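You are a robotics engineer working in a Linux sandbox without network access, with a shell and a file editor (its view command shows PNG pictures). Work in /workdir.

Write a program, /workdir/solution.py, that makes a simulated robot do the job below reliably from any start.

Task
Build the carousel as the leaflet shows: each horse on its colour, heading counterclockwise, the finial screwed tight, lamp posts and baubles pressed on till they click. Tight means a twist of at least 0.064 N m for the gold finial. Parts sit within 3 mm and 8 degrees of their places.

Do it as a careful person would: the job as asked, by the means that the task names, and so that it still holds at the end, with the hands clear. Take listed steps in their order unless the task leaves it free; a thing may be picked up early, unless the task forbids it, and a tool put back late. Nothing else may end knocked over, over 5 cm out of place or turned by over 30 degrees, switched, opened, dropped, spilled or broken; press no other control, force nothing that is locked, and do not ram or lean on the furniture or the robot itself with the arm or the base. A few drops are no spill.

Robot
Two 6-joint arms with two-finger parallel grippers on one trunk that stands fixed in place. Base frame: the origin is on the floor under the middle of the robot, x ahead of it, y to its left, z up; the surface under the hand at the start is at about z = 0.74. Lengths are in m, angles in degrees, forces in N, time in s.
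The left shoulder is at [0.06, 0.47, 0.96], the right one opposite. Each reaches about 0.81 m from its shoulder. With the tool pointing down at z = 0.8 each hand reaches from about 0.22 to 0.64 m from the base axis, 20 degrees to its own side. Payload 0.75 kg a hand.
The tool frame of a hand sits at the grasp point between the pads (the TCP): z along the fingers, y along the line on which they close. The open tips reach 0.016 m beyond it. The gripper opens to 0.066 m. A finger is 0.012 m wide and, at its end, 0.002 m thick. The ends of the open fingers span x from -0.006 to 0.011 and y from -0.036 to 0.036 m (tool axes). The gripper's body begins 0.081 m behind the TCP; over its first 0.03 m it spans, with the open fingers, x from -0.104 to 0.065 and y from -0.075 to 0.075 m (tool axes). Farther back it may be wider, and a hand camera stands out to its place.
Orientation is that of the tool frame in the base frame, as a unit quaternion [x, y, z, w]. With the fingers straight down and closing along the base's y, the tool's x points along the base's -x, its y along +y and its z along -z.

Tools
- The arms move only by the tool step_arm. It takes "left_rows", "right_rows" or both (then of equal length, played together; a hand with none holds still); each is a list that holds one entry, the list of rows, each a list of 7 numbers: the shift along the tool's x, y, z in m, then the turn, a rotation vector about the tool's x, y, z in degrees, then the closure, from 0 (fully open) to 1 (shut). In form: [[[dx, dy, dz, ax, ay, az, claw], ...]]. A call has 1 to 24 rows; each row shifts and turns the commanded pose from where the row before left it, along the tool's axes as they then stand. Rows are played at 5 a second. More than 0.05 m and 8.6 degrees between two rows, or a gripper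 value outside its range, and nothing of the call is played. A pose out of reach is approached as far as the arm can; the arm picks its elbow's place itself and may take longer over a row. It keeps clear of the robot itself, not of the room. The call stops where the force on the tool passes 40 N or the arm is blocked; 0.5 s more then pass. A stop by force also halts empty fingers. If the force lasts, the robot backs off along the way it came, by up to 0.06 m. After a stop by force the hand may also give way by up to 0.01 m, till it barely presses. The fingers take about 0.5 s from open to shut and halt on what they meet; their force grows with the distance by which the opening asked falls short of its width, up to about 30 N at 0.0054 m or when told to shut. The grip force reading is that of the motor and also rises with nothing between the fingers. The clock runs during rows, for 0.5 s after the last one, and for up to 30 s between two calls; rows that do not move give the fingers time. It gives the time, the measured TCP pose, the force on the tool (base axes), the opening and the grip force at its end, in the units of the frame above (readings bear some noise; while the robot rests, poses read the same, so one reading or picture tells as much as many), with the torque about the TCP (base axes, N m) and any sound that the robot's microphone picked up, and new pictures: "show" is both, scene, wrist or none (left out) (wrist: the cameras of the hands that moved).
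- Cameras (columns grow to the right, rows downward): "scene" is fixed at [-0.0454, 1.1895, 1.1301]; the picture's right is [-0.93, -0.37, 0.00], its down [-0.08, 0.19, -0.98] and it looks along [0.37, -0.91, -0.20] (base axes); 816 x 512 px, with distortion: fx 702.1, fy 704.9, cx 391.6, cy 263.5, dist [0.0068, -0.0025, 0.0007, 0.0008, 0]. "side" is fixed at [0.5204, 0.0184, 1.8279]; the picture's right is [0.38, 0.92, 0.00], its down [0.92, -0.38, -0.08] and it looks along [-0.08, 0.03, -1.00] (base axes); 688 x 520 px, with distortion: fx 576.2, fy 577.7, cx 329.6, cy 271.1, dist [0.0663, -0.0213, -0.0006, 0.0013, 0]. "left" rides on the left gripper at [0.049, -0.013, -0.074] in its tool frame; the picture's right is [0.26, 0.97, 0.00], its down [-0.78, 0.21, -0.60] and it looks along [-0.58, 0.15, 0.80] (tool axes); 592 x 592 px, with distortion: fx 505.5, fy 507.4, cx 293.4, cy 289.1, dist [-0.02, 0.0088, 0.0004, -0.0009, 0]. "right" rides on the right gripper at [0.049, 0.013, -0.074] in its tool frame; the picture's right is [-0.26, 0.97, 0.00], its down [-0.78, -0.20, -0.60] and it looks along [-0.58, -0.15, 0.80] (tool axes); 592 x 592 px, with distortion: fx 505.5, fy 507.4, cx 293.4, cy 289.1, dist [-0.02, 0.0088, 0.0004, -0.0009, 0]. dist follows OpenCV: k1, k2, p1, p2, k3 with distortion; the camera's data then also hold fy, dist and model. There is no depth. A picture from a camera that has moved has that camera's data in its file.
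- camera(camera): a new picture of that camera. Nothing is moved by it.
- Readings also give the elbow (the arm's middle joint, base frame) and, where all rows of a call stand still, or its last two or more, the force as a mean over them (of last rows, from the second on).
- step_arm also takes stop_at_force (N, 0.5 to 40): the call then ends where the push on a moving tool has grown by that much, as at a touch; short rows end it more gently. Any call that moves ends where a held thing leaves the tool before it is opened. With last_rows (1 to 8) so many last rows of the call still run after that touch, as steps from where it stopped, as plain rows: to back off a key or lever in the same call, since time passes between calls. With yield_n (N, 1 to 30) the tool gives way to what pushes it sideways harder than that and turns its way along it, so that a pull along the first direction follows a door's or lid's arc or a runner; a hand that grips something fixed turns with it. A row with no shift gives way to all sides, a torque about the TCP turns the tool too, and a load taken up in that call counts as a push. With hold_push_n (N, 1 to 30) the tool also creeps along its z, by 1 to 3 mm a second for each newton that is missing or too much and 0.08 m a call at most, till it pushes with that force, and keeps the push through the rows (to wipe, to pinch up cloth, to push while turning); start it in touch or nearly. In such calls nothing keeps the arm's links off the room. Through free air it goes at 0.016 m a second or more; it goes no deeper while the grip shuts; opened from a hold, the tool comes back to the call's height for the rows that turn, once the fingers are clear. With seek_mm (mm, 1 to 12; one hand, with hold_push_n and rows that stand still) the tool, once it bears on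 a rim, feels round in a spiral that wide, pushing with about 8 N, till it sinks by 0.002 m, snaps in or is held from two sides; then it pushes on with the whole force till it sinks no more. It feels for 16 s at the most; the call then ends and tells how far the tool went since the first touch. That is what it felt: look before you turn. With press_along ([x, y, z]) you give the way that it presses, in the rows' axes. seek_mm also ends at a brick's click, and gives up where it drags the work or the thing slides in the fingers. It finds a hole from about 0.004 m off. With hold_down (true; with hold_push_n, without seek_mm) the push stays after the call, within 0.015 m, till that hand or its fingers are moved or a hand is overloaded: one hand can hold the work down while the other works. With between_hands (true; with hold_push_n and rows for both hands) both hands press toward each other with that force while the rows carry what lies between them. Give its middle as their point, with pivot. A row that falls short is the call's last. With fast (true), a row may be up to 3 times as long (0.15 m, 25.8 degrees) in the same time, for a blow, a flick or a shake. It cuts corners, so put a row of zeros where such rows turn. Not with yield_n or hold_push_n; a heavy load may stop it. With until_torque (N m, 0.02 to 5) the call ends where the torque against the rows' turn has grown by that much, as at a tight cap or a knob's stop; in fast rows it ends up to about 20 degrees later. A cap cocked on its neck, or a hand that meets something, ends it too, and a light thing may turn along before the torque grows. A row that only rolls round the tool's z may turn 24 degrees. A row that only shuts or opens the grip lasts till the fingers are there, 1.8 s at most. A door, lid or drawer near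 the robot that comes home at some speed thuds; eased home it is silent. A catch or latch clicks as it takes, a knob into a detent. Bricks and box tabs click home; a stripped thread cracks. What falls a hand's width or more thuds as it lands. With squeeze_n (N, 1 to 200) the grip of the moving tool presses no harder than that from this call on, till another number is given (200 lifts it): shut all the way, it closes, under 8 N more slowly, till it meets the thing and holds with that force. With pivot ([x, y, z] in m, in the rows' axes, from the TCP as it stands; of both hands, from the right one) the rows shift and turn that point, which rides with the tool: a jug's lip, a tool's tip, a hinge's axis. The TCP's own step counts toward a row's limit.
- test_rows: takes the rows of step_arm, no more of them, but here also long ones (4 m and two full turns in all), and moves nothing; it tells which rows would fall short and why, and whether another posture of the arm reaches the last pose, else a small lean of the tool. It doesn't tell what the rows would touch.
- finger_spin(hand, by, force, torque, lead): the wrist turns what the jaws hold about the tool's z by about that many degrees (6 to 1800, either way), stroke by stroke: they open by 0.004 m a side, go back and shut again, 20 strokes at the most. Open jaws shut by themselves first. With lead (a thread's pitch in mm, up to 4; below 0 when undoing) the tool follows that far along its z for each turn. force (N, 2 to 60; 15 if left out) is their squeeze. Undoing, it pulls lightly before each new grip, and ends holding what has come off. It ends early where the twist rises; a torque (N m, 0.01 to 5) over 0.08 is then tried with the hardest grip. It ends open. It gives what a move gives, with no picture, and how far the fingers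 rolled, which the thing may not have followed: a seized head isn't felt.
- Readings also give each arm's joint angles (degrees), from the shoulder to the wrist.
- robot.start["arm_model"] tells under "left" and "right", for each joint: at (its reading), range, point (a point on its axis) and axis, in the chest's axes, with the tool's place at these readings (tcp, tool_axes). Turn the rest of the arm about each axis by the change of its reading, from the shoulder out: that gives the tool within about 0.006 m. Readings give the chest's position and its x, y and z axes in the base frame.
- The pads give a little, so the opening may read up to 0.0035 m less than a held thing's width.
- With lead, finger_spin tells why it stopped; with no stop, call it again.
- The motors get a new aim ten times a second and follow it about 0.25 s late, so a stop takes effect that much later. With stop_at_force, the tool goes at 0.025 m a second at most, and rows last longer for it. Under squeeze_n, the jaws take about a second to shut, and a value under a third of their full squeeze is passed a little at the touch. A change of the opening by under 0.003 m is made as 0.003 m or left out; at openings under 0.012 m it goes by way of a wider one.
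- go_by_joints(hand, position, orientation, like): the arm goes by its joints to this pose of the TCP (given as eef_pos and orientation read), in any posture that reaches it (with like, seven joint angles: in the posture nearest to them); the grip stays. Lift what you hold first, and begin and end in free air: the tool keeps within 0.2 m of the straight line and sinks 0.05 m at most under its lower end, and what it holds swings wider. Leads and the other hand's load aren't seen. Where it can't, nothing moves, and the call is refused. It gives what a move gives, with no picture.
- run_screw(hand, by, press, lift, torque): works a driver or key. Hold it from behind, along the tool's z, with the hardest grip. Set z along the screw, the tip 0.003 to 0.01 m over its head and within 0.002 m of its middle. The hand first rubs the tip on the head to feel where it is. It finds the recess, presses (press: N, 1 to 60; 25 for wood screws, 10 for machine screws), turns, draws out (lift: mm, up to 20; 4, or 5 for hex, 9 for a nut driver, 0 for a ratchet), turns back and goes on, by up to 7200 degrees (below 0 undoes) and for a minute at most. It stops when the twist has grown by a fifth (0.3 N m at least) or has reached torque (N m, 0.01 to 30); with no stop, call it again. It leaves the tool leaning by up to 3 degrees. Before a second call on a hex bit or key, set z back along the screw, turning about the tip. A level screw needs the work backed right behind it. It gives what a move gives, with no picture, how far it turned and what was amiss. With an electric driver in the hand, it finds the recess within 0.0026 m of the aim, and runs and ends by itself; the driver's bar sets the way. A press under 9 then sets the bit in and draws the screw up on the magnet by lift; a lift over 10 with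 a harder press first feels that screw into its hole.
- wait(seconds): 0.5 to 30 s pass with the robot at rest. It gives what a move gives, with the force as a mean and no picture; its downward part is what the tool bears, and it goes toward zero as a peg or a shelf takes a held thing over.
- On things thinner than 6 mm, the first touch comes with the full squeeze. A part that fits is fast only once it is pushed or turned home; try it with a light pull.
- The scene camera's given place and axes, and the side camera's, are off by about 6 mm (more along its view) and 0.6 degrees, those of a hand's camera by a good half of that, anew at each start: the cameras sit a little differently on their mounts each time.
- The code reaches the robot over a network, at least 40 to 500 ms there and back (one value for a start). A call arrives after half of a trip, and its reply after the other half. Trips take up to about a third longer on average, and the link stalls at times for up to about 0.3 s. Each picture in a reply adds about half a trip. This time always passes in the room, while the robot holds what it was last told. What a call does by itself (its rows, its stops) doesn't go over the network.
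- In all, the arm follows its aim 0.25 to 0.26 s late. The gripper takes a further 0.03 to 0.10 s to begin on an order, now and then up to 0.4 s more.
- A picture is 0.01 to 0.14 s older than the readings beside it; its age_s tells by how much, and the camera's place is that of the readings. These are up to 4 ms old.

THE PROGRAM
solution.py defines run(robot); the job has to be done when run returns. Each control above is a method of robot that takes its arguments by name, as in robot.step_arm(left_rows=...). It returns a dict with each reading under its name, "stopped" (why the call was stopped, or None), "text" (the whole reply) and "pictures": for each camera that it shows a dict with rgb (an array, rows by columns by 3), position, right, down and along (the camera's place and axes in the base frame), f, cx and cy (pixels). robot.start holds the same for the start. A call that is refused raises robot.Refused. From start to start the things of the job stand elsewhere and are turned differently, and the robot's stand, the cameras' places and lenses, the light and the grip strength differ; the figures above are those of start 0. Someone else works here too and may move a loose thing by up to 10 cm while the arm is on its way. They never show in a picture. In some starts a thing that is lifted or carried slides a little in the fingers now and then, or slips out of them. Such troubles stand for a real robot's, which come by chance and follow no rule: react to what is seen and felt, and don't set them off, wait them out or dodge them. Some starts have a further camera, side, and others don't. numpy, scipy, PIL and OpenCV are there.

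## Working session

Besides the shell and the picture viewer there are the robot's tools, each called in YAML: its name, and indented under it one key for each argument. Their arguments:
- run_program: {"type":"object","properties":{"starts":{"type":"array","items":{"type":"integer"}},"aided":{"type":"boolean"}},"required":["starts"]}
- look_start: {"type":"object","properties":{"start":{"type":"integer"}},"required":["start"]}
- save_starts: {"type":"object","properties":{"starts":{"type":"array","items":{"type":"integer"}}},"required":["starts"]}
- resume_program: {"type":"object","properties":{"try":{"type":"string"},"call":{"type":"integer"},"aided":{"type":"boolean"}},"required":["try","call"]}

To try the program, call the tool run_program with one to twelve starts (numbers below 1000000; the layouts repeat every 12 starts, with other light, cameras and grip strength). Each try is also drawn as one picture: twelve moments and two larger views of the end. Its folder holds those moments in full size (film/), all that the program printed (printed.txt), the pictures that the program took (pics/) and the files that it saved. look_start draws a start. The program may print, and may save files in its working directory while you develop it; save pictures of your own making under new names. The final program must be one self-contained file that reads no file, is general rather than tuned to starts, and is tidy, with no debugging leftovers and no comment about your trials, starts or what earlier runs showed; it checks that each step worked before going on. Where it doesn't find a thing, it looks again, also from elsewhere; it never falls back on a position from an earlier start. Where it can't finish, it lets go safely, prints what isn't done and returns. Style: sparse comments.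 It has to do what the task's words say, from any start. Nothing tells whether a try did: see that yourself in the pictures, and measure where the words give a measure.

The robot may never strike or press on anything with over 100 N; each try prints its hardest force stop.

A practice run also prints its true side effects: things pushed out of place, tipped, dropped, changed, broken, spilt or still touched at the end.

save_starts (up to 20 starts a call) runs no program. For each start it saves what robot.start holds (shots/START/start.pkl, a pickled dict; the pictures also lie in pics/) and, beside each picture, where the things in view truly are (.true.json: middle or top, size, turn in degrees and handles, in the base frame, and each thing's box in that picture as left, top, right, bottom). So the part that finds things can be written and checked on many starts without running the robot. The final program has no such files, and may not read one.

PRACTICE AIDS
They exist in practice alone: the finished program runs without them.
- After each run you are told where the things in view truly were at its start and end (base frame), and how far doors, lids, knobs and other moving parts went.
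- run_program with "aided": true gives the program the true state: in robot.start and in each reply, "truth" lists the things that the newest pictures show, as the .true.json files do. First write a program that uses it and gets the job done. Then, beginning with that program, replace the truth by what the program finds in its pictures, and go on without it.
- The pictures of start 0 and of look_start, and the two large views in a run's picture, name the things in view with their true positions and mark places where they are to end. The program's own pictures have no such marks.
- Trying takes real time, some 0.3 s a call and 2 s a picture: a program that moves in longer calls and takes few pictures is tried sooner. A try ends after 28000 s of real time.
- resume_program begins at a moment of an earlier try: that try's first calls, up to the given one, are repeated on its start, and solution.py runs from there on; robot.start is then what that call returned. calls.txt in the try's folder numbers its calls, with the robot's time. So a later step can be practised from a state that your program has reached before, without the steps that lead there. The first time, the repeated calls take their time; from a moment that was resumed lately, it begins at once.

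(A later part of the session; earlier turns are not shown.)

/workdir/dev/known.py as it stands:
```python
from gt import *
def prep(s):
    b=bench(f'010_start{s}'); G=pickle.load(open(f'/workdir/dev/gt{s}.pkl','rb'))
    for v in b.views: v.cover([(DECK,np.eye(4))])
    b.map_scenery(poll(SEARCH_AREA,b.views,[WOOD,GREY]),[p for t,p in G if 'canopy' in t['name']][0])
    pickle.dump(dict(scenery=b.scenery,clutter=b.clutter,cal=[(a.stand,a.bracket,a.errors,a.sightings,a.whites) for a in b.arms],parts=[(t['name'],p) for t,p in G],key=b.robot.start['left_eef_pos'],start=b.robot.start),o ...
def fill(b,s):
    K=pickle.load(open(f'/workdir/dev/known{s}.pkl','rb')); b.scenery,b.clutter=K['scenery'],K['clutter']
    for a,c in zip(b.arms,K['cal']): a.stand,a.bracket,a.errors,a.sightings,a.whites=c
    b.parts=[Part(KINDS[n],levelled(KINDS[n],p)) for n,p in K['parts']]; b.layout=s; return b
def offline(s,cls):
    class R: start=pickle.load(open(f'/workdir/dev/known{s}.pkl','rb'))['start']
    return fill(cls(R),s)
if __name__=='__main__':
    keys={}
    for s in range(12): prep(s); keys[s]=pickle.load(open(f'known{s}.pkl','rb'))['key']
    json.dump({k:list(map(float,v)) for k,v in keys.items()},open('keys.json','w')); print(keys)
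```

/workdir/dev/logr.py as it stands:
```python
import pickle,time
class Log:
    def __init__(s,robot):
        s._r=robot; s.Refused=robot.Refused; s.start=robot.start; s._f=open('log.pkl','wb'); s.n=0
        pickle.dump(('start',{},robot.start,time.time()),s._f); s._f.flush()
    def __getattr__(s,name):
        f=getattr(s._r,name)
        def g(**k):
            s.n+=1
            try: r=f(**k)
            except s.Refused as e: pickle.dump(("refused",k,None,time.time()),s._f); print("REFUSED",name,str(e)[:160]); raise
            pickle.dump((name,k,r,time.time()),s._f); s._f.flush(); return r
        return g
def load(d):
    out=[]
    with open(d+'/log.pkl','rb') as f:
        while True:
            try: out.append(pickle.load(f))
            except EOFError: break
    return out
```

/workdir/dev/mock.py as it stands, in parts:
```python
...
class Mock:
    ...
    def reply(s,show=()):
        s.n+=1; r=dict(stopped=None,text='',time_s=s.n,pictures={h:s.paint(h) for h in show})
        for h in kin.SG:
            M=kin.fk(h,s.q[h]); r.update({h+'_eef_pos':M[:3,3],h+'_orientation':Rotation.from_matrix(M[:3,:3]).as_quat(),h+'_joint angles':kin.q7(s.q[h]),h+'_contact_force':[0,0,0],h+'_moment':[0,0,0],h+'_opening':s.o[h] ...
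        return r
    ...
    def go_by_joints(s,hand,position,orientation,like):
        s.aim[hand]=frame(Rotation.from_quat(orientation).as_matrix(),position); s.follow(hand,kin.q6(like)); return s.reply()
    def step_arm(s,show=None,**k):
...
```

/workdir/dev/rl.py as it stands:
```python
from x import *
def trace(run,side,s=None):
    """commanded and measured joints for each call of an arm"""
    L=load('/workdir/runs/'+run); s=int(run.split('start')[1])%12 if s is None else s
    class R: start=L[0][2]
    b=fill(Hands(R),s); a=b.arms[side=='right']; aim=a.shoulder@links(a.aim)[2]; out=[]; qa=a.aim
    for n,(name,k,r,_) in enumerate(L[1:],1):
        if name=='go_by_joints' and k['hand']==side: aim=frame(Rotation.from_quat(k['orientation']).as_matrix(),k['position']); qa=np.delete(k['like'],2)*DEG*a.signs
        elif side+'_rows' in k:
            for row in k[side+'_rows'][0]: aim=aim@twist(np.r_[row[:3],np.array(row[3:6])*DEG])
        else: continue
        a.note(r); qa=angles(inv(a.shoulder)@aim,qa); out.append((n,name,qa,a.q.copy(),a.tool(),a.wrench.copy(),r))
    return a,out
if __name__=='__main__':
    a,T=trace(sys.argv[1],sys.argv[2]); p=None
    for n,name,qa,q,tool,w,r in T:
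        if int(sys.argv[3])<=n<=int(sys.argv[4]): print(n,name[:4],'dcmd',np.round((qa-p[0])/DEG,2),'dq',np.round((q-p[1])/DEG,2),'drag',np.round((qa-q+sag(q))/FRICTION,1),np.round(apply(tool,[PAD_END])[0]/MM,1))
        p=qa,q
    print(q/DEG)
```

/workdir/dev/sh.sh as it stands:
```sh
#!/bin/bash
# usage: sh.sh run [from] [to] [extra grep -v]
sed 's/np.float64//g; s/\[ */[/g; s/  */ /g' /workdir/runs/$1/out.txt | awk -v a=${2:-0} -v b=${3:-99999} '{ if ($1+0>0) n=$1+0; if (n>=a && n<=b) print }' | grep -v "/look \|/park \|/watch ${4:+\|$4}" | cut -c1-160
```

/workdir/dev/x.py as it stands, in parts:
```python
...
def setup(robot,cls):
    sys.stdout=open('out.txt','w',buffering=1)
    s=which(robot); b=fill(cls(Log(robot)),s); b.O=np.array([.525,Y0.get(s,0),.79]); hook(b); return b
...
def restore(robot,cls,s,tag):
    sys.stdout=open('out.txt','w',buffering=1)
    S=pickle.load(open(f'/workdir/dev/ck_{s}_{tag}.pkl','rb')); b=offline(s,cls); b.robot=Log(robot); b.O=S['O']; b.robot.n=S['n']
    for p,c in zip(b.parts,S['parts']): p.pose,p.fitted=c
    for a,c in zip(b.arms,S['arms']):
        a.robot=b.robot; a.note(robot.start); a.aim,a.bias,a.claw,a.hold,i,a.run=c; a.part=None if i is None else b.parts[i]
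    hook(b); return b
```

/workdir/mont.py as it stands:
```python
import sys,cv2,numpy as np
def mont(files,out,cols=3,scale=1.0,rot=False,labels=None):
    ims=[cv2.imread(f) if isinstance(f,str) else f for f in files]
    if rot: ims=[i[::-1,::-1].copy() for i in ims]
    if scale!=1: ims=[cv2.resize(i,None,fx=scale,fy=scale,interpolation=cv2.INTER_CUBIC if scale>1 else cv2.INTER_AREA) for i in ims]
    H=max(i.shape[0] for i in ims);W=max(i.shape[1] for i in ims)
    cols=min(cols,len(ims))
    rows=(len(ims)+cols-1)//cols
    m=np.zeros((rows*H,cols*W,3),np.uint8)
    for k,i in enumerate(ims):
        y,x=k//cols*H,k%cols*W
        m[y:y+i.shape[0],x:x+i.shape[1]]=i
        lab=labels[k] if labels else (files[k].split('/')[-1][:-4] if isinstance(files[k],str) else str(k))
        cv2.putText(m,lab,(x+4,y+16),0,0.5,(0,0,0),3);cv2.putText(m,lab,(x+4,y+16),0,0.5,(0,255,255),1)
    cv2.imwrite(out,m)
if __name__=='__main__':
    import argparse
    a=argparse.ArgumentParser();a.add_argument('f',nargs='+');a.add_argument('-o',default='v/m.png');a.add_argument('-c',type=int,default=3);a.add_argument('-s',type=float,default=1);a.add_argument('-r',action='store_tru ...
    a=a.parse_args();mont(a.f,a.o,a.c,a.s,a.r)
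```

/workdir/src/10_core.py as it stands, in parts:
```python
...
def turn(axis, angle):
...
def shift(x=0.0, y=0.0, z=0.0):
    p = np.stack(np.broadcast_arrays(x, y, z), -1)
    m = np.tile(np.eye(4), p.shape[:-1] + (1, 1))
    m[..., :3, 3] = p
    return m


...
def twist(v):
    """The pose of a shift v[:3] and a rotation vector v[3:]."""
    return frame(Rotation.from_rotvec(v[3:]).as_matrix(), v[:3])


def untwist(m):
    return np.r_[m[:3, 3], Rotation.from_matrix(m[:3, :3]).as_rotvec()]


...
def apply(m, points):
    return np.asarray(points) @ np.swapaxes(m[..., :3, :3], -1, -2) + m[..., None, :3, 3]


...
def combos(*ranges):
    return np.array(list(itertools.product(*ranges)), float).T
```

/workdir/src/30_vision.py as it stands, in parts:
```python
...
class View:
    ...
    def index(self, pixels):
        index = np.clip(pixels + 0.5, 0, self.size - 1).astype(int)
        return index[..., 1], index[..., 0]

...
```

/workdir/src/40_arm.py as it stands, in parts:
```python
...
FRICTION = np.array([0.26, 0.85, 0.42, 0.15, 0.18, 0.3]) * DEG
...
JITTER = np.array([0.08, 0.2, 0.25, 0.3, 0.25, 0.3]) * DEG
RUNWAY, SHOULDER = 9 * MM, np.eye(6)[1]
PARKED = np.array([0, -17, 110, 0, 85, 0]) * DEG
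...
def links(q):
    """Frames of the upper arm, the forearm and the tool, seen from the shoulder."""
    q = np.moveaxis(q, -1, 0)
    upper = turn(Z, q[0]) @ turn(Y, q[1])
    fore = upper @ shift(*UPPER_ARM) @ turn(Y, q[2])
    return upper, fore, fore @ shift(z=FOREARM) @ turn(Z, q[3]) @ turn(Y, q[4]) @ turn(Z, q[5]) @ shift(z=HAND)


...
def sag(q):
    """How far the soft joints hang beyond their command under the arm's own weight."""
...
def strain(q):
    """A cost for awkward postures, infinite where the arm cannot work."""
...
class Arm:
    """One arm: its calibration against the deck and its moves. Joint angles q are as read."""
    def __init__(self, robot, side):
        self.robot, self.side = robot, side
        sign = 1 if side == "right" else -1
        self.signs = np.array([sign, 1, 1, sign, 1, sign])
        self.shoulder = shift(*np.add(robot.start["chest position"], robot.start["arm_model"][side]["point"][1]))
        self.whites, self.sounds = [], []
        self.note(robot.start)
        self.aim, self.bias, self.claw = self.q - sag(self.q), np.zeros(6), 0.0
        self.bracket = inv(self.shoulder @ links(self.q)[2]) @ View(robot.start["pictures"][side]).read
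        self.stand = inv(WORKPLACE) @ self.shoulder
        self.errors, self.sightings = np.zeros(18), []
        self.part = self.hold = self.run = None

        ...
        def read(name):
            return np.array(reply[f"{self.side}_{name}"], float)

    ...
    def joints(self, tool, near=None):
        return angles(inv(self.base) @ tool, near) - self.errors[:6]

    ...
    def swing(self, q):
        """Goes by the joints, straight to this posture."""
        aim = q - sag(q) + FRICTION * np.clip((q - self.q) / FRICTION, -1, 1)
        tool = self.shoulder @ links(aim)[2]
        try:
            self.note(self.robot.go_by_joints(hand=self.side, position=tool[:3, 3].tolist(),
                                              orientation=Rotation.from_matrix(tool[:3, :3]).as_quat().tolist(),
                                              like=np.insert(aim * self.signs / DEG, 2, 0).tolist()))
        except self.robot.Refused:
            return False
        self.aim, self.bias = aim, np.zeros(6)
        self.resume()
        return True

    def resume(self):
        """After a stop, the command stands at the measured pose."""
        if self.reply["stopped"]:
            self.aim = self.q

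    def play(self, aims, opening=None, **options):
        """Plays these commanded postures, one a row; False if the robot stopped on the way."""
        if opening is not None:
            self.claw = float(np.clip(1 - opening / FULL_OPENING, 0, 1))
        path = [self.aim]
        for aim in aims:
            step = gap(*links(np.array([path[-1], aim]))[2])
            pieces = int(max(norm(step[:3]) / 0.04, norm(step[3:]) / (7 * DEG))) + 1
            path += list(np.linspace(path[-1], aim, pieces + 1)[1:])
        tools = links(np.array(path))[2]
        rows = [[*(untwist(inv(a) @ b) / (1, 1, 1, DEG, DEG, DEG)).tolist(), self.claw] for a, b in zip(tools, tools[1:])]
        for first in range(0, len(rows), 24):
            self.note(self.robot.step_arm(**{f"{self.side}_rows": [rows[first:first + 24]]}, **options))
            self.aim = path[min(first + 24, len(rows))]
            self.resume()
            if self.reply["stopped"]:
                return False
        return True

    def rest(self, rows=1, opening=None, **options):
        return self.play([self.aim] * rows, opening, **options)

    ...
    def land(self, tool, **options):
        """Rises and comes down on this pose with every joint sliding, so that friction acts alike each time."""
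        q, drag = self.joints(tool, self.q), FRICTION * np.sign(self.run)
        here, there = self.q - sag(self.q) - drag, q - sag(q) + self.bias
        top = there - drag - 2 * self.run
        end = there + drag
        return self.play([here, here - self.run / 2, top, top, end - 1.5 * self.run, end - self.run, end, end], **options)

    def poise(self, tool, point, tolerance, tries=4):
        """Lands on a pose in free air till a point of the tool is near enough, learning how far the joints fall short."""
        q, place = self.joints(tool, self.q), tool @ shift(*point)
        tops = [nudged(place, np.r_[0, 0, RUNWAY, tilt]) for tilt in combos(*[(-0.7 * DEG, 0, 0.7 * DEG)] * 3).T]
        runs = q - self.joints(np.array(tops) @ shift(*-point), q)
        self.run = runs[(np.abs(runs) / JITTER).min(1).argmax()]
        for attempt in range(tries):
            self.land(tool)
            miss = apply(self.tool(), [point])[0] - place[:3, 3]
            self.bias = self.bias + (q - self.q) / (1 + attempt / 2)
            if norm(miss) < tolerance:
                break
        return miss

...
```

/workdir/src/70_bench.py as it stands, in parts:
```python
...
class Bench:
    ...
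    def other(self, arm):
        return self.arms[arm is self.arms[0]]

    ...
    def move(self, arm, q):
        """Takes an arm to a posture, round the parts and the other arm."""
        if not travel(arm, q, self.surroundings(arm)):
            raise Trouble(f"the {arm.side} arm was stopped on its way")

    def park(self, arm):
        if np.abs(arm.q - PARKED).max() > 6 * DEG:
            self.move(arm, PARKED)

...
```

```bash
cd /workdir
python3 - <<'EOF'
s=open('src/40_arm.py').read()
old=s[s.index("        tools = links(np.array(path))[2]\n        rows"):s.index("    def rest(")]
new='''        for first in range(1, len(path), 24):
            rows = []
            for self.aim in path[first:first + 24]:
                step = untwist(inv(self.command) @ links(self.aim)[2])
                shifted, turned = step[:3].round(4), (step[3:] / DEG).round(2)
                self.command = self.command @ twist(np.r_[shifted, turned * DEG])
                rows.append([*shifted.tolist(), *turned.tolist(), self.claw])
            self.note(self.robot.step_arm(**{f"{self.side}_rows": [rows]}, **options))
            self.resume()
            if self.reply["stopped"]:
                return False
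        return True

'''
s=s.replace(old,new)
s=s.replace('''        self.aim, self.bias = aim, np.zeros(6)
        self.resume()''','''        self.aim, self.command, self.bias = aim, links(aim)[2], np.zeros(6)
        self.resume()''')
s=s.replace('''            self.aim = self.q

''','''            self.aim, self.command = self.q, links(self.q)[2]

''')
s=s.replace('''        self.bracket = inv(''','''        self.command = links(self.aim)[2]
        self.bracket = inv(''')
open('src/40_arm.py','w').write(s)
s=open('dev/x.py').read()
s=s.replace("a.aim,a.bias,a.claw,a.hold,i,a.run=c;","a.aim,a.bias,a.claw,a.hold,i,a.run=c; a.command=links(a.aim)[2];")
open('dev/x.py','w').write(s)
EOF
grep -n "FETCHED" runs/016_start*/out.txt runs/015_start*/out.txt | sed 's/  */ /g' | cut -c6-150
cat > solution.py <<'EOF'
import sys; sys.path.insert(0,'/workdir/dev')
from x import *
def go(arm,aim):
    tool=arm.shoulder@links(aim)[2]
    arm.note(arm.robot.go_by_joints(hand=arm.side,position=tool[:3,3].tolist(),orientation=Rotation.from_matrix(tool[:3,:3]).as_quat().tolist(),like=np.insert(aim*arm.signs/DEG,2,0).tolist()))
    arm.aim,arm.command=aim,links(aim)[2]
def run(robot):
    note=Arm.note; b=setup(robot,Fitter); Arm.note=note
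    point=np.array([0,0,.04])
    for arm in b.arms:
        b.park(b.other(arm)); sg=arm.signs[0]
        for az,lean,spin in ((45,15,0),(45,35,180),(20,55,0),(90,45,0),(45,35,0)):
            tool=shift(-.03,-sg*.03,.10)@turn(Z,sg*az*DEG)@turn(Y,np.pi-lean*DEG)@turn(Z,spin*DEG)
            q=arm.joints(tool)
            if not np.isfinite(strain(q+arm.errors[:6])): continue
            b.move(arm,q); place=tool@shift(*point)
            print(arm.side,az,lean,spin,np.round(q/DEG))
            miss=lambda:np.round((apply(arm.tool(),[point])[0]-place[:3,3])/MM,1)
            out=[]
            for i in range(4): arm.poise(tool,point,0,1); out.append(miss())
            print('  rows',*out,'run',np.round(arm.run/DEG,2))
            drag=FRICTION*np.sign(arm.run); bias=np.zeros(6); out=[]; t=arm.reply['time_s']
            for i in range(5):
                there=q-sag(q)+bias
                go(arm,there-drag-1.5*arm.run); go(arm,there+drag); out.append(miss()); bias+=(q-arm.q)
            print('  jnts',*out,'dt %.1f'%((arm.reply['time_s']-t)/10),np.round(bias/DEG,2))
            out=[]; there=q-sag(q)+bias
            go(arm,there-drag-1.5*arm.run)
            for f in (-.5,-.25,0,.25,.5):
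                go(arm,there+drag+f*arm.run); out.append(miss())
            print('  creep',*out)
EOF
```

```text
016_start0/out.txt:15:FETCHED lower column az 36 lean 46 roll 0 camover [ 54. 63. 42. -22. 31. -149.]
016_start0/out.txt:62:FETCHED upper column az 74 lean 53 roll 0 camover [ 43. 58. 47. 50. 32. 117.]
016_start0/out.txt:107:FETCHED canopy az -75 lean 14 roll 0 camover [ -36. 43. 52. -9. 72. -138.]
016_start0/out.txt:151:FETCHED finial az -103 lean 81 roll 0 camover [-18. 52. 67. -83. 81. -61.]
016_start11/out.txt:15:FETCHED lower column az -8 lean 14 roll -1 camover [ 43. 50. 55. -12. 65. -114.]
015_start0/out.txt:15:FETCHED lower column az 44 lean 46 roll 0 camover
015_start0/out.txt:98:FETCHED upper column az 58 lean 48 roll 0 camover
015_start0/out.txt:138:FETCHED canopy az 2 lean 15 roll 0 camover
015_start4/out.txt:14:FETCHED lamp post az 0 lean 54 roll 0 camover
015_start4/out.txt:73:FETCHED lamp post az -79 lean 38 roll -2 camover
015_start4/out.txt:137:FETCHED lamp post az 0 lean 39 roll 0 camover
015_start6/out.txt:15:FETCHED purple horse az 52 lean 40 roll 0 camover
015_start6/out.txt:54:FETCHED white horse az -44 lean 25 roll 0 camunder
015_start6/out.txt:93:FETCHED teal horse az 0 lean 23 roll 0 camover
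015_start6/out.txt:130:FETCHED pink horse az 6 lean 24 roll 0 camover
015_start7/out.txt:15:FETCHED lamp post az 44 lean 78 roll 0 camunder
015_start7/out.txt:81:FETCHED lamp post az -5 lean 15 roll 1 camover
015_start7/out.txt:124:FETCHED lamp post az 38 lean 62 roll -1 camover
```

run_program:
  starts: [4]

```text
start 4: the program ran to its end; ended at 213 s after 172 calls; force stops 0; side effects: none; picture: runs/019_start4/film.png
truly, at the start (base frame, m): pink horse middle [0.403, -0.268, 0.784], turned 68.0 degrees; teal horse middle [0.465, -0.145, 0.789], turned -90.0 degrees; purple horse middle [0.53, -0.145, 0.789], turned -90.0 degrees; white horse middle [0.53, -0.23, 0.789], turned -90.0 degrees; lower column middle [0.329, -0.373, 0.765], turned -146.0 degrees; upper column middle [0.341, -0.063, 0.792], turned 151.0 degrees; striped canopy middle [0.51, 0.18, 0.775], turned -90.0 degrees; lamp post middle [0.656, -0.185, 0.753], turned -60.0 degrees; lamp post middle [0.625, -0.068, 0.759], turned -22.0 degrees; lamp post middle [0.64, -0.222, 0.759], turned -74.0 degrees; lamp post middle [0.615, -0.302, 0.759], turned -3.0 degrees; gold finial middle [0.475, 0.308, 0.764], turned -32.0 degrees; purple bauble middle [0.611, 0.281, 0.76], turned 17.0 degrees; purple bauble middle [0.564, 0.297, 0.76], turned 66.0 degrees; purple bauble middle [0.682, 0.232, 0.748], turned 82.0 degrees; purple bauble middle [0.637, 0.094, 0.76], turned -37.0 degrees
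truly, at the end (base frame, m): pink horse middle [0.403, -0.268, 0.784], turned 68.0 degrees; teal horse middle [0.465, -0.145, 0.789], turned -90.0 degrees; purple horse middle [0.53, -0.145, 0.789], turned -90.0 degrees; white horse middle [0.53, -0.23, 0.789], turned -90.0 degrees; lower column middle [0.329, -0.373, 0.765], turned -146.0 degrees; upper column middle [0.341, -0.063, 0.792], turned 151.0 degrees; striped canopy middle [0.51, 0.18, 0.775], turned -90.0 degrees; lamp post middle [0.656, -0.185, 0.753], turned -60.0 degrees; lamp post middle [0.625, -0.068, 0.759], turned -22.0 degrees; lamp post middle [0.64, -0.222, 0.759], turned -74.0 degrees; lamp post middle [0.615, -0.302, 0.759], turned -3.0 degrees; gold finial middle [0.475, 0.308, 0.764], turned -32.0 degrees; purple bauble middle [0.611, 0.281, 0.76], turned 17.0 degrees; purple bauble middle [0.564, 0.297, 0.76], turned 66.0 degrees; purple bauble middle [0.682, 0.232, 0.748], turned 82.0 degrees; purple bauble middle [0.637, 0.094, 0.76], turned -37.0 degrees
```

```bash
cd /workdir; sed 's/np.float64//g; s/\[ */[/g; s/  */ /g' runs/019_start4/out.txt | cut -c1-200
```

```text
left 45 15 0 [-47. 51. 44. 5. 70. -2.]
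 rows [1.4 -0. 1.4] [-0.6 -0.7 1.1] [0.7 0.6 -1.2] [-0.1 0.1 0.6] run [-0.27 -0.55 2.86 0.77 -2.81 -1.06]
 jnts [2. 0.5 0.9] [-0.2 -0.3 0.6] [-0.5 0.2 -0.6] [0.8 0.3 0.8] [-0.3 -0.5 -0.8] dt 0.9 [-0.06 -0.08 0.26 -0.16 0.08 0.15]
 creep [0.2 0.2 4.9] [0.2 -0.2 3. ] [0.3 -0.6 1.7] [0. -0.2 -1.8] [-0.2 -0.1 -2.9]
left 20 55 0 [-55. 36. 87. 80. 28. -96.]
 rows [-0.3 -1.5 -0.9] [0.2 0.8 0.9] [-0.5 -0.9 0.1] [0.6 0.2 -0.4] run [0.24 0.69 0.72 2.54 -1.14 -2.34]
 jnts [-0.2 -1.7 0.2] [-0.2 0.1 -0.1] [0.1 0.2 0.5] [-0.3 -0.4 0.4] [0.3 0.5 -0.1] dt 0.9 [0.11 -0.05 0.31 0.53 -0.13 -0.49]
 creep [-0. -0.6 4.7] [-0.1 0.5 0.3] [0.3 -0.1 -0.2] [0.1 0.4 -2.9] [-1.2 -0.1 -7.9]
left 90 45 0 [-36. 43. 68. -44. 50. 79.]
 rows [0.1 -1.4 0.2] [0.5 1.4 0.6] [-0.2 -0.3 0.2] [-0.6 -0.3 -0. ] run [0.2 0.6 1.12 -1.92 -1.17 1.32]
 jnts [-0.4 -0.9 1.5] [-0.2 -0.4 -0.7] [0.6 -0. 0. ] [-0.4 -0. -0.1] [0.1 0.4 0.8] dt 0.9 [0.14 0.21 -0.13 -0.01 0.27 -0.32]
 creep [0.3 -0.1 4.1] [0.1 -0. 1.1] [0.4 0.3 -2. ] [0.4 0.5 -3.2] [0.1 0.2 -6. ]
left 45 35 0 [-47. 37. 75. 5. 33. -3.]
 rows [0.1 -1.4 -0.5] [-0.3 1. -0.3] [0.1 -0.6 1.3] [0.2 -0.2 0.7] run [0.58 0.64 0.67 -2.66 -1.4 2.64]
 jnts [0.1 -1. 0.6] [0. -0.1 0.2] [0.4 0.8 0.2] [-0.1 0.2 -0.1] [-0.1 -1. -0. ] dt 0.9 [0.17 -0. 0.05 -0.61 0.21 0.62]
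 creep [-0.2 -0.2 4. ] [-0.5 0. 2.1] [-1.8 0.4 -2.7] [-0.5 -0.1 -2.9] [-0.2 -0.3 -4.5]
right 45 15 0 [45. 48. 48. 2. 67. 4.]
 rows [-0.2 0. -0.2] [0.7 0.4 0.9] [0.1 0.2 -0.6] [-0.4 -0.2 -0.9] run [-0.27 -0.37 2.53 0.76 -2.67 -1.06]
 jnts [0.3 0.6 -0.2] [0.2 -0.1 -0.4] [-0.7 0.3 -0.1] [0.4 0.1 1. ] [-0.1 -0.6 -0.8] dt 0.9 [0.04 -0.41 0.74 -0.11 -0.54 -0.04]
 creep [0.2 0.7 4.7] [0.1 0.1 3.1] [-0.1 0.9 1. ] [0.4 0.7 0.7] [-0.4 0.1 -3.2]
right 20 55 0 [54. 35. 89. -76. 26. 101.]
 rows [-0.6 0.4 -0.4] [-0.1 -0.2 -0.3] [1. -0.7 -0.8] [-0. 0.5 1. ] run [-0.35 0.58 1.14 -3.76 -1.64 4.03]
 jnts [0.7 0. -0.5] [-0.4 0.3 0.3] [0. -0.6 -0.1] [-0.1 0.5 -0. ] [-0.5 0.2 -0.3] dt 0.9 [-0.03 -0.03 -0.17 0.74 0.11 -0.89]
 creep [0.8 0.1 4.7] [0.2 0.6 2.6] [-0.3 0.1 0. ] [-0.1 0.5 -2. ] [-0.7 -0.1 -4.4]
right 90 45 0 [34. 41. 71. 51. 48. -79.]
 rows [-0. 0.6 -0.1] [0.1 -1.1 -0.1] [-0.1 0.7 0.5] [0.1 -0.1 -1.1] run [-0.18 0.65 1.06 1.96 -1.11 -1.37]
 jnts [0.6 0.1 0.4] [-0.4 0.3 0.3] [-0.1 -0.5 -0.4] [0.1 0.8 0.3] [0.2 -0.1 -0.1] dt 0.9 [-0.1 0.02 0.11 0.23 0.15 -0.01]
 creep [-0.5 0.3 4.9] [-0.7 -0.4 0.9] [-0.6 -0.1 -0.4] [0.1 -0.6 -2.2] [0. -0.7 -5.5]
right 45 35 0 [45. 35. 78. 1. 30. 4.]
 rows [0.8 0.6 -0.3] [-0.1 -1. 0.4] [-0.5 -0.2 -1.4] [0.5 0.7 2.1] run [-0.58 0.67 0.64 2.79 -1.39 -2.8 ]
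 jnts [1. -0.4 0.5] [0.5 0.2 0.4] [-0.7 0.1 -0.6] [0.1 0. 0.1] [0.4 -0.5 0.2] dt 0.9 [-0.06 -0. 0.06 0.87 0.05 -0.75]
 creep [-0.9 0.7 4.3] [-0.6 0.4 2.3] [-1.3 0.4 -0.8] [-1.4 0.9 -2.3] [-1.1 1.4 -4. ]
```

```bash
cd /workdir/dev; cat > t28.py <<'EOF'
from x import *
L=load('/workdir/runs/019_start4')
b=offline(4,Hands); G=[]; cur=[]
for i,(n,k,r,_) in enumerate(L[1:],1):
    if n=='go_by_joints':
        a=b.arms[k['hand']=='right']; a.note(r); cur.append((np.delete(k['like'],2)*DEG*a.signs,a.q.copy(),np.delete(r[a.side+'_joint angles'],2)*a.signs,k,r))
    else:
        if len(cur)>=16: G.append(cur[:16])
        cur=[]
G.append(cur[:16])
for g in G[:4]:
    print('posture',np.round(g[0][1]/DEG))
    for j in (1,3,5,7,9,11,12,13,14,15):
        c,q,jr,k,r=g[j]; print(j,np.round((c-g[9][0])/DEG,2),np.round((q-c-g[9][1]+g[9][0])/DEG,2))
print(r['text'][:600])
EOF
python3 t28.py
```

```text
posture [-47.  51.  40.   3.  75.  -0.]
1 [ 0.15  0.08 -0.42  0.06  0.14  0.02] [ 0.07  0.19 -0.4  -0.1   0.41 -0.  ]
3 [ 0.01 -0.19  0.25  0.   -0.19  0.17] [ 0.01  0.13 -0.4  -0.03  0.4  -0.02]
5 [ 0.07 -0.14  0.24 -0.07 -0.18  0.19] [-0.01  0.05 -0.14 -0.04  0.26  0.11]
7 [ 0.09 -0.06 -0.02 -0.07 -0.04  0.06] [ 0.09 -0.01 -0.16 -0.1   0.22  0.17]
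9 [0. 0. 0. 0. 0. 0.] [0. 0. 0. 0. 0. 0.]
11 [ 0.22  0.27 -1.59 -0.49  1.63  0.7 ] [-0.02  0.08 -0.24  0.12  0.24  0.18]
12 [ 0.15  0.13 -0.87 -0.29  0.92  0.44] [-0.05 -0.08  0.03  0.14 -0.05  0.13]
13 [ 0.09 -0.01 -0.16 -0.1   0.22  0.17] [ 0.02 -0.01 -0.29 -0.1   0.17  0.37]
14 [ 0.02 -0.14  0.56  0.09 -0.48 -0.09] [ 0.02 -0.01 -0.05 -0.08  0.01  0.35]
15 [-0.05 -0.28  1.28  0.28 -1.18 -0.35] [ 0.01  0.03 -0.36 -0.08  0.35  0.47]
posture [-56.  35.  86.  76.  30. -93.]
1 [-0.18  0.06 -0.23 -0.04  0.13 -0.04] [-0.03  0.12  0.13  0.98 -0.07 -1.  ]
3 [-0.04 -0.11 -0.05 -0.49  0.07  0.48] [-0.01  0.06  0.26  1.16 -0.18 -1.1 ]
5 [-0.05 -0.06 -0.19 -0.67  0.18  0.57] [-0.02  0.03  0.19  0.9  -0.08 -1.05]
7 [-0.05 -0.02 -0.12 -0.41  0.08  0.52] [-0.06  0.01  0.08  0.49 -0.   -0.53]
9 [0. 0. 0. 0. 0. 0.] [0. 0. 0. 0. 0. 0.]
11 [-0.19 -0.34 -0.28 -0.78  0.57  0.64] [ 0.05 -0.06  0.21  0.68 -0.38 -0.42]
12 [-0.12 -0.16 -0.1  -0.14  0.29  0.06] [-0.01  0.15  0.2   0.69 -0.02 -0.84]
13 [-0.06  0.01  0.08  0.49 -0.   -0.53] [ 0.09 -0.01  0.07  0.21 -0.25 -0.4 ]
14 [-0.    0.18  0.26  1.13 -0.29 -1.11] [-0.    0.06  0.03  0.21  0.09 -0.52]
15 [ 0.06  0.36  0.44  1.76 -0.57 -1.7 ] [ 0.07  0.14  0.33  0.48 -0.52 -0.43]
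posture [-36.  42.  67. -41.  52.  78.]
1 [-0.2   0.11 -0.49  0.57  0.2  -0.5 ] [ 0.01  0.02 -0.04  0.01  0.09  0.18]
3 [-0.08  0.3  -0.59  0.54  0.38 -1.  ] [-0.09  0.03  0.03  0.16 -0.13 -0.1 ]
5 [ 0.03  0.29 -0.65  0.4   0.59 -0.72] [ 0.06  0.38 -0.59  0.09  0.5  -0.31]
7 [-0.12 -0.06 -0.03  0.47 -0.04 -0.51] [-0.06  0.32 -0.62  0.56  0.47 -0.82]
9 [0. 0. 0. 0. 0. 0.] [0. 0. 0. 0. 0. 0.]
11 [-0.16  0.02 -1.18  1.51  1.05 -1.48] [ 0.03  0.14 -0.18  0.02  0.11 -0.07]
12 [-0.11  0.17 -0.9   1.04  0.76 -1.15] [-0.01  0.23 -0.31  0.25  0.22 -0.23]
13 [-0.06  0.32 -0.62  0.56  0.47 -0.82] [ 0.12  0.44 -0.48  0.04  0.46 -0.27]
14 [-0.01  0.47 -0.35  0.08  0.18 -0.49] [ 0.09  0.25 -0.32  0.09  0.32  0.03]
15 [ 0.03  0.62 -0.07 -0.4  -0.12 -0.16] [ 0.09  0.32 -0.31 -0.1   0.34 -0.38]
posture [-48.  36.  74.   9.  35.  -6.]
1 [ 0.01  0.01 -0.22  0.02  0.22  0.2 ] [ 0.17  0.03 -0.07 -0.89  0.15  1.09]
3 [ 0.01 -0.02 -0.1   0.3   0.28 -0.28] [-0.02  0.08 -0.23  0.04  0.37  0.04]
5 [ 0.21 -0.07  0.06 -0.63  0.07  0.78] [ 0.09 -0.   -0.1  -0.15  0.29  0.02]
7 [ 0.1   0.01 -0.07 -0.44  0.15  0.8 ] [ 0.19  0.01 -0.17 -0.59  0.44  0.81]
9 [0. 0. 0. 0. 0. 0.] [0. 0. 0. 0. 0. 0.]
11 [-0.11 -0.31 -0.5   0.74  1.14 -0.51] [ 0.11  0.13 -0.24 -0.65  0.29  0.89]
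12 [ 0.04 -0.15 -0.34  0.07  0.79  0.15] [ 0.03 -0.01 -0.02 -0.28  0.12  0.34]
13 [ 0.19  0.01 -0.17 -0.59  0.44  0.81] [-0.08  0.22 -0.16 -0.09  0.59  0.08]
14 [ 0.33  0.17 -0.   -1.25  0.09  1.47] [ 0.05  0.09 -0.11 -0.48  0.21  0.53]
15 [ 0.48  0.33  0.16 -1.92 -0.26  2.14] [-0.11  0.08 -0.19  0.33  0.22 -0.27]
time_s: 106.2
left_eef_pos: [0.49, 0.0216, 0.8841]
left_orientation: [0.39, 0.87, -0.097, 0.287]
left_contact_force: [0.9, -2.6, 3.0]
left_moment: [0.11, 0.08, 0.03]
left_opening: 0.0661
left_grip_force: 0.1
left_joint angles: [46.9, 37.3, 0.0, 75.2, -4.3, 32.3, 1.5]
left_elbow: [0.2169, 0.3019, 1.162]
right_eef_pos: [0.3355, -0.4704, 1.0504]
right_orientation: [0.001, 1.0, -0.001, 0.018]
right_contact_force: [5.2, 1.1, 1.9]
right_moment: [-0.04, 0.01, -0.09]
right_opening: 0.0661
right_grip_force: 0.0
right_joint angles: [0.0, -17.1, 0.0, 109.8, -0.1, 85.3, 0.0]
right_elbow: [0.0291, -0.4701,
```

```bash
cd /workdir; dev/sh.sh 016_start11 8 50 | cut -c1-140; cd dev; python3 rl.py 016_start11 right 19 34 | sed 's/\[ */[/g; s/  */ /g'
```

```text
 8 t15 grasp/land r op45.0 g0 F[2. 1. 2.] tool [-53.7 -382.5 1.9]
 9 t17 fetch/grasp r op32.9 g30 F[1. 1. 5.] tool [-53.8 -382.6 1.8]
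 10 t18 fetch/grasp r op32.9 g31 F[-1. 0. -4.] part [-57.3 -380.2 -2.1] tilt [1.6 1.6]
 refine grasp/feel_hold lower column q0.65 [-55.7 -379. -0.2] tilt [-0.2 0.5] change [1.5 1.1 1.4] [1. -1.8 0. ] [0]
FETCHED lower column az -8 lean 14 roll -1 camover [43. 50. 55. -12. 65. -114.]
 12 t21 install/bring r op32.9 g31 F[-5. -1. -4.] part [80.3 -158.9 129. ] tilt [-25.3 -13.2]
 13 t24 install/bring r op32.5 g30 F[13. 11. -1.] part [-1. -0.8 21.4] tilt [1.1 0.9]
 14 t24 enter/line_up r op32.5 g30 F[13. 10. -2.] part [0.7 0.8 12.1] tilt [-0.1 -0.2]
 refine line_up/measure lower column q0.75 [4.7 0.9 8. ] tilt [-4.1 -0.5] change [4. 0.1 -4. ] [0.3 -4. 0.7] [(0.77), (0.78)]
 refine line_up/measure lower column q0.76 [4.8 0.8 8. ] tilt [-4.2 -0.5] change [0.1 -0. 0. ] [0. -0.1 0. ] [(0.77), (0.78)]
 22 t42 poise/land r op32.5 g30 F[0. 1. 3.] part [1.2 1. 2.6] tilt [-0.2 -0.3]
 23 t45 poise/land r op32.5 g30 F[2. 1. 4.] part [-1.3 -0.9 6.9] tilt [-0.1 0. ]
 24 t47 poise/land r op32.5 g30 F[2. 1. 2.] part [0.5 0.7 2.8] tilt [0.2 0.2]
 25 t49 peck/land r op32.5 g30 F[5. 4. 8.] part [1.2 0.3 0.7] tilt [-0.2 0.2]
 26 t52 peck/land r op32.5 g30 F[3. 2. 5.] part [-0.2 0.2 -0.2] tilt [0.1 -0.1]
 27 t54 peck/land r op32.5 g30 F[0. -1. 6.] part [0.5 0.1 -0.5] tilt [-0.1 -0.1]
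 28 t56 peck/land r op32.5 g30 F[2. 2. 4.] part [-0. 0.2 -0.2] tilt [0.1 0.1]
 29 t59 peck/land r op32.5 g30 F[1. 0. 5.] part [0.3 0.1 -0.5] tilt [-0. -0.1]
 30 t61 peck/land r op32.5 g30 F[6. 4. 8.] part [0.4 -2.6 0.7] tilt [-0.2 0. ]
 31 t62 enter/line_up r op32.5 g30 F[-12. -11. -0.] part [-1.5 -1.4 10.1] tilt [0.6 0.1]
 refine line_up/measure lower column q0.76 [-1.4 -1. 10. ] tilt [1.4 0.3] change [0.1 0.4 -0.1] [-0.2 0.8 -2.3] [(0.8), (0.78)]
 refine line_up/measure lower column q0.76 [-1.5 -1. 10. ] tilt [1.5 0.3] change [-0.1 -0. -0. ] [0. 0.1 0. ] [(0.8), (0.78)]
 38 t77 poise/land r op32.5 g30 F[2. 1. 3.] part [-1. 0.2 3.7] tilt [0.3 0.1]
 39 t79 poise/land r op32.5 g30 F[0. -1. 2.] part [0.5 -1.1 4.1] tilt [-0.1 0.1]
 40 t81 poise/land r op32.5 g30 F[1. 1. 3.] part [0.5 -0.1 7.9] tilt [0.2 -0. ]
 41 t84 peck/land r op32.5 g30 F[2. 0. 8.] part [1.8 -1. 3.3] tilt [-0.9 -0.2]
 42 t86 peck/land r op32.5 g29 F[-1. -2. 9.] part [1.5 -0.3 2.8] tilt [-0.8 -0.3]
 43 t88 peck/land r op32.5 g30 F[7. 5. 8.] part [6.6 -1. 1.4] tilt [-1.3 -0.3]
 44 t91 peck/land r op32.5 g30 F[2. 1. 6.] part [-1.1 0.8 2.2] tilt [-0.6 -0.3]
 45 t93 peck/land r op32.5 g30 F[6. 2. 8.] part [1. -2.1 0.7] tilt [-1. -0.4]
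 46 t95 peck/land r op32.5 g29 F[5. 3. 6.] part [-0.9 -1.4 -0.5] tilt [-0.8 -0. ]
 47 t96 enter/line_up r op32.5 g30 F[-10. -8. -2.] part [-3.9 -1.4 5.7] tilt [0.3 0.2]
22 step dcmd [-0.8 5.04 -6.53 3. 6.22 -1.72] dq [-0.86 3.44 -6.18 3.1 5.6 -1.92] drag [1.2 0.9 0.7 -1.7 2.1 0.7] [2.1 0.6 43.2]
23 step dcmd [0.05 -0.09 -0.11 -0.1 0.55 -0.08] dq [0.12 -0.82 0.75 -0.22 0.37 0.13] drag [1. 1.7 -1.3 -0.8 3.1 0. ] [-0.4 -1.1 47.5]
24 step dcmd [-0.04 0.49 -0.58 0.08 0.13 -0.14] dq [-0.03 1.4 -1.93 0.1 0.81 -0.51] drag [0.9 0.7 1.9 -1. -0.7 1.3] [1.7 0.7 43.4]
25 step dcmd [-0.02 0.04 1.14 -0.03 -1.27 0.31] dq [0.02 -0.21 0.85 -0.27 -0.91 0.45] drag [0.7 1. 2.6 0.6 -2.7 0.8] [2.1 0.3 41.3]
26 step dcmd [0.02 -0.14 0.27 -0.01 -0.13 0.04] dq [-0.1 -0.26 0.64 0.43 -0.36 -0.16] drag [1.2 1.1 1.7 -2.3 -1.4 1.5] [0.9 -0. 40.4]
27 step dcmd [-0.03 -0.02 0.04 0. -0.02 -0.03] dq [0.03 -0.05 0.18 -0.22 -0.26 0.25] drag [1. 1.1 1.4 -0.8 -0.1 0.6] [1.4 -0.1 40.1]
28 step dcmd [-0. -0.14 0.28 -0.01 -0.13 0.02] dq [0.02 0.33 -0.73 0.08 0.71 -0.22] drag [0.9 0.6 3.8 -1.4 -4.8 1.4] [1.1 0.1 40.4]
29 step dcmd [-0.02 -0.08 0.15 -0. -0.07 -0.01] dq [-0.05 -0.27 0.58 0.04 -0.57 0.01] drag [1. 0.8 2.7 -1.7 -2. 1.3] [1.3 -0.1 40.1]
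30 step dcmd [-0. -0.11 0.22 -0. -0.1 0.02] dq [-0.1 -0.67 1.09 -0.28 -0.48 0.06] drag [1.4 1.5 0.6 0.2 0.1 1.2] [1.3 -2.8 41.3]
31 step dcmd [0.04 -0.23 -3.08 0.4 2.8 -0.95] dq [0. 0.21 -2.33 0.63 2.74 -0.65] drag [1.5 0.9 -1.1 -1.4 0.4 0.1] [-0.1 -1.5 50.7]
[42.01 38.07 73.05 -13.93 45.1 -156.57]
```

```bash
cd /workdir; sed -i 's/for tilt in combos(\*\[(-0.7 \* DEG, 0, 0.7 \* DEG)\] \* 3).T\]/for tilt in RUNWAY_TILTS]/; s/^RUNWAY, SHOULDER = 9 \* MM, np.eye(6)\[1\]/RUNWAY, RUNWAY_TILTS = 9 * MM, combos(*[(-2, -1, 0, 1, 2)] * 3).T * DEG\nSHOULDER = np.eye(6)[1]/' src/40_arm.py
cat > solution.py <<'EOF'
import sys; sys.path.insert(0,'/workdir/dev')
from x import *
import lib
def run(robot):
    note=Arm.note; b=setup(robot,Fitter); Arm.note=note
    point=np.array([0,0,.05]); arm=b.arms[b.layout==5]
    b.park(b.other(arm)); sg=arm.signs[0]
    for az,lean,spin in ((45,15,0),(0,25,0),(45,35,180),(20,55,0),(90,45,0),(45,35,0)):
        tool=shift(-.03,-sg*.03,.10)@turn(Z,sg*az*DEG)@turn(Y,np.pi-lean*DEG)@turn(Z,spin*DEG)
        q=arm.joints(tool)
        if not np.isfinite(strain(q+arm.errors[:6])): continue
        b.move(arm,q); print(arm.side,az,lean,spin,np.round(q/DEG))
        for T,R in ((.7,9),(2,9),(2,15)):
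            lib.RUNWAY_TILTS=combos(*[np.array((-1,-.5,0,.5,1))*T*DEG]*3).T; lib.RUNWAY=R*MM; out=[]
            arm.poise(tool,point,0,0)
            for i in range(8):
                t=shift(*RANDOM.normal(0,.6*MM,3))@tool; arm.land(t); out.append((apply(arm.tool(),[point])[0]-apply(t,[point])[0])/MM)
            print('  ',T,R,'sd',np.std(out,0,ddof=1),'mean',np.round(np.mean(out,0),1),'run',np.round(arm.run/DEG,1))
EOF
```

```text
(no output)
```

run_program:
  starts: [4,5]
  aided: true

```text
start 4: the program crashed; ended at 3 s after 2 calls; force stops 0; side effects: none; picture: runs/020_start4/film.png
truly, at the start (base frame, m): pink horse middle [0.403, -0.268, 0.784], turned 68.0 degrees; teal horse middle [0.465, -0.145, 0.789], turned -90.0 degrees; purple horse middle [0.53, -0.145, 0.789], turned -90.0 degrees; white horse middle [0.53, -0.23, 0.789], turned -90.0 degrees; lower column middle [0.329, -0.373, 0.765], turned -146.0 degrees; upper column middle [0.341, -0.063, 0.792], turned 151.0 degrees; striped canopy middle [0.51, 0.18, 0.775], turned -90.0 degrees; lamp post middle [0.656, -0.185, 0.753], turned -60.0 degrees; lamp post middle [0.625, -0.068, 0.759], turned -22.0 degrees; lamp post middle [0.64, -0.222, 0.759], turned -74.0 degrees; lamp post middle [0.615, -0.302, 0.759], turned -3.0 degrees; gold finial middle [0.475, 0.308, 0.764], turned -32.0 degrees; purple bauble middle [0.611, 0.281, 0.76], turned 17.0 degrees; purple bauble middle [0.564, 0.297, 0.76], turned 66.0 degrees; purple bauble middle [0.682, 0.232, 0.748], turned 82.0 degrees; purple bauble middle [0.637, 0.094, 0.76], turned -37.0 degrees
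truly, at the end (base frame, m): pink horse middle [0.403, -0.268, 0.784], turned 68.0 degrees; teal horse middle [0.465, -0.145, 0.789], turned -90.0 degrees; purple horse middle [0.53, -0.145, 0.789], turned -90.0 degrees; white horse middle [0.53, -0.23, 0.789], turned -90.0 degrees; lower column middle [0.329, -0.373, 0.765], turned -146.0 degrees; upper column middle [0.341, -0.063, 0.792], turned 151.0 degrees; striped canopy middle [0.51, 0.18, 0.775], turned -90.0 degrees; lamp post middle [0.656, -0.185, 0.753], turned -60.0 degrees; lamp post middle [0.625, -0.068, 0.759], turned -22.0 degrees; lamp post middle [0.64, -0.222, 0.759], turned -74.0 degrees; lamp post middle [0.615, -0.302, 0.759], turned -3.0 degrees; gold finial middle [0.475, 0.308, 0.764], turned -32.0 degrees; purple bauble middle [0.611, 0.281, 0.76], turned 17.0 degrees; purple bauble middle [0.564, 0.297, 0.76], turned 66.0 degrees; purple bauble middle [0.682, 0.232, 0.748], turned 82.0 degrees; purple bauble middle [0.637, 0.094, 0.76], turned -37.0 degrees
Traceback (most recent call last):
  File "solution.py", line 15, in run
    arm.poise(tool,point,0,0)
    ~~~~~~~~~^^^^^^^^^^^^^^^^
  File "/workdir/src/40_arm.py", line 235, in poise
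    return miss
           ^^^^
UnboundLocalError: cannot access local variable 'miss' where it is not associated with a value

start 5: the program crashed; ended at 4 s after 2 calls; force stops 0; side effects: none; picture: runs/020_start5/film.png
truly, at the start (base frame, m): pink horse middle [0.465, -0.23, 0.789], turned -90.0 degrees; teal horse middle [0.357, 0.0, 0.784], turned 0.0 degrees; purple horse middle [0.402, -0.081, 0.784], turned -87.0 degrees; white horse middle [0.53, -0.23, 0.789], turned -90.0 degrees; lower column middle [0.414, -0.408, 0.765], turned 160.0 degrees; upper column middle [0.342, -0.184, 0.757], turned 81.0 degrees; striped canopy middle [0.422, 0.226, 0.775], turned 16.0 degrees; lamp post middle [0.566, -0.174, 0.759], turned 9.0 degrees; lamp post middle [0.662, -0.084, 0.747], turned 0.0 degrees; lamp post middle [0.667, -0.178, 0.747], turned -28.0 degrees; lamp post middle [0.59, -0.267, 0.759], turned -14.0 degrees; gold finial middle [0.511, 0.344, 0.749], turned -162.0 degrees; purple bauble middle [0.601, 0.297, 0.76], turned 120.0 degrees; purple bauble middle [0.626, 0.233, 0.76], turned -10.0 degrees; purple bauble middle [0.631, 0.013, 0.76], turned -102.0 degrees; purple bauble middle [0.671, 0.133, 0.748], turned 112.0 degrees
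truly, at the end (base frame, m): pink horse middle [0.465, -0.23, 0.789], turned -90.0 degrees; teal horse middle [0.357, 0.0, 0.784], turned 0.0 degrees; purple horse middle [0.402, -0.081, 0.784], turned -87.0 degrees; white horse middle [0.53, -0.23, 0.789], turned -90.0 degrees; lower column middle [0.414, -0.408, 0.765], turned 160.0 degrees; upper column middle [0.342, -0.184, 0.757], turned 81.0 degrees; striped canopy middle [0.422, 0.226, 0.775], turned 16.0 degrees; lamp post middle [0.566, -0.174, 0.759], turned 9.0 degrees; lamp post middle [0.662, -0.084, 0.747], turned 0.0 degrees; lamp post middle [0.667, -0.178, 0.747], turned -28.0 degrees; lamp post middle [0.59, -0.267, 0.759], turned -14.0 degrees; gold finial middle [0.511, 0.344, 0.749], turned -162.0 degrees; purple bauble middle [0.601, 0.297, 0.76], turned 120.0 degrees; purple bauble middle [0.626, 0.233, 0.76], turned -10.0 degrees; purple bauble middle [0.631, 0.013, 0.76], turned -102.0 degrees; purple bauble middle [0.671, 0.133, 0.748], turned 112.0 degrees
Traceback (most recent call last):
  File "solution.py", line 15, in run
    arm.poise(tool,point,0,0)
    ~~~~~~~~~^^^^^^^^^^^^^^^^
  File "/workdir/src/40_arm.py", line 235, in poise
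    return miss
           ^^^^
UnboundLocalError: cannot access local variable 'miss' where it is not associated with a value
```

```bash
cd /workdir; cat runs/020_start[45]/out.txt | sed 's/np.float64//g; s/\[ */[/g; s/  */ /g'  | cut -c1-200
```

```text
left 45 15 0 [-47. 51. 44. 5. 70. -2.]
right 45 15 0 [46. 50. 44. -2. 71. -1.]
```

```bash
cd /workdir; sed -i 's/arm.poise(tool,point,0,0)/arm.poise(tool,point,0,1); arm.bias*=0/; s/range(8)/range(7)/' solution.py
```

```text
(no output)
```

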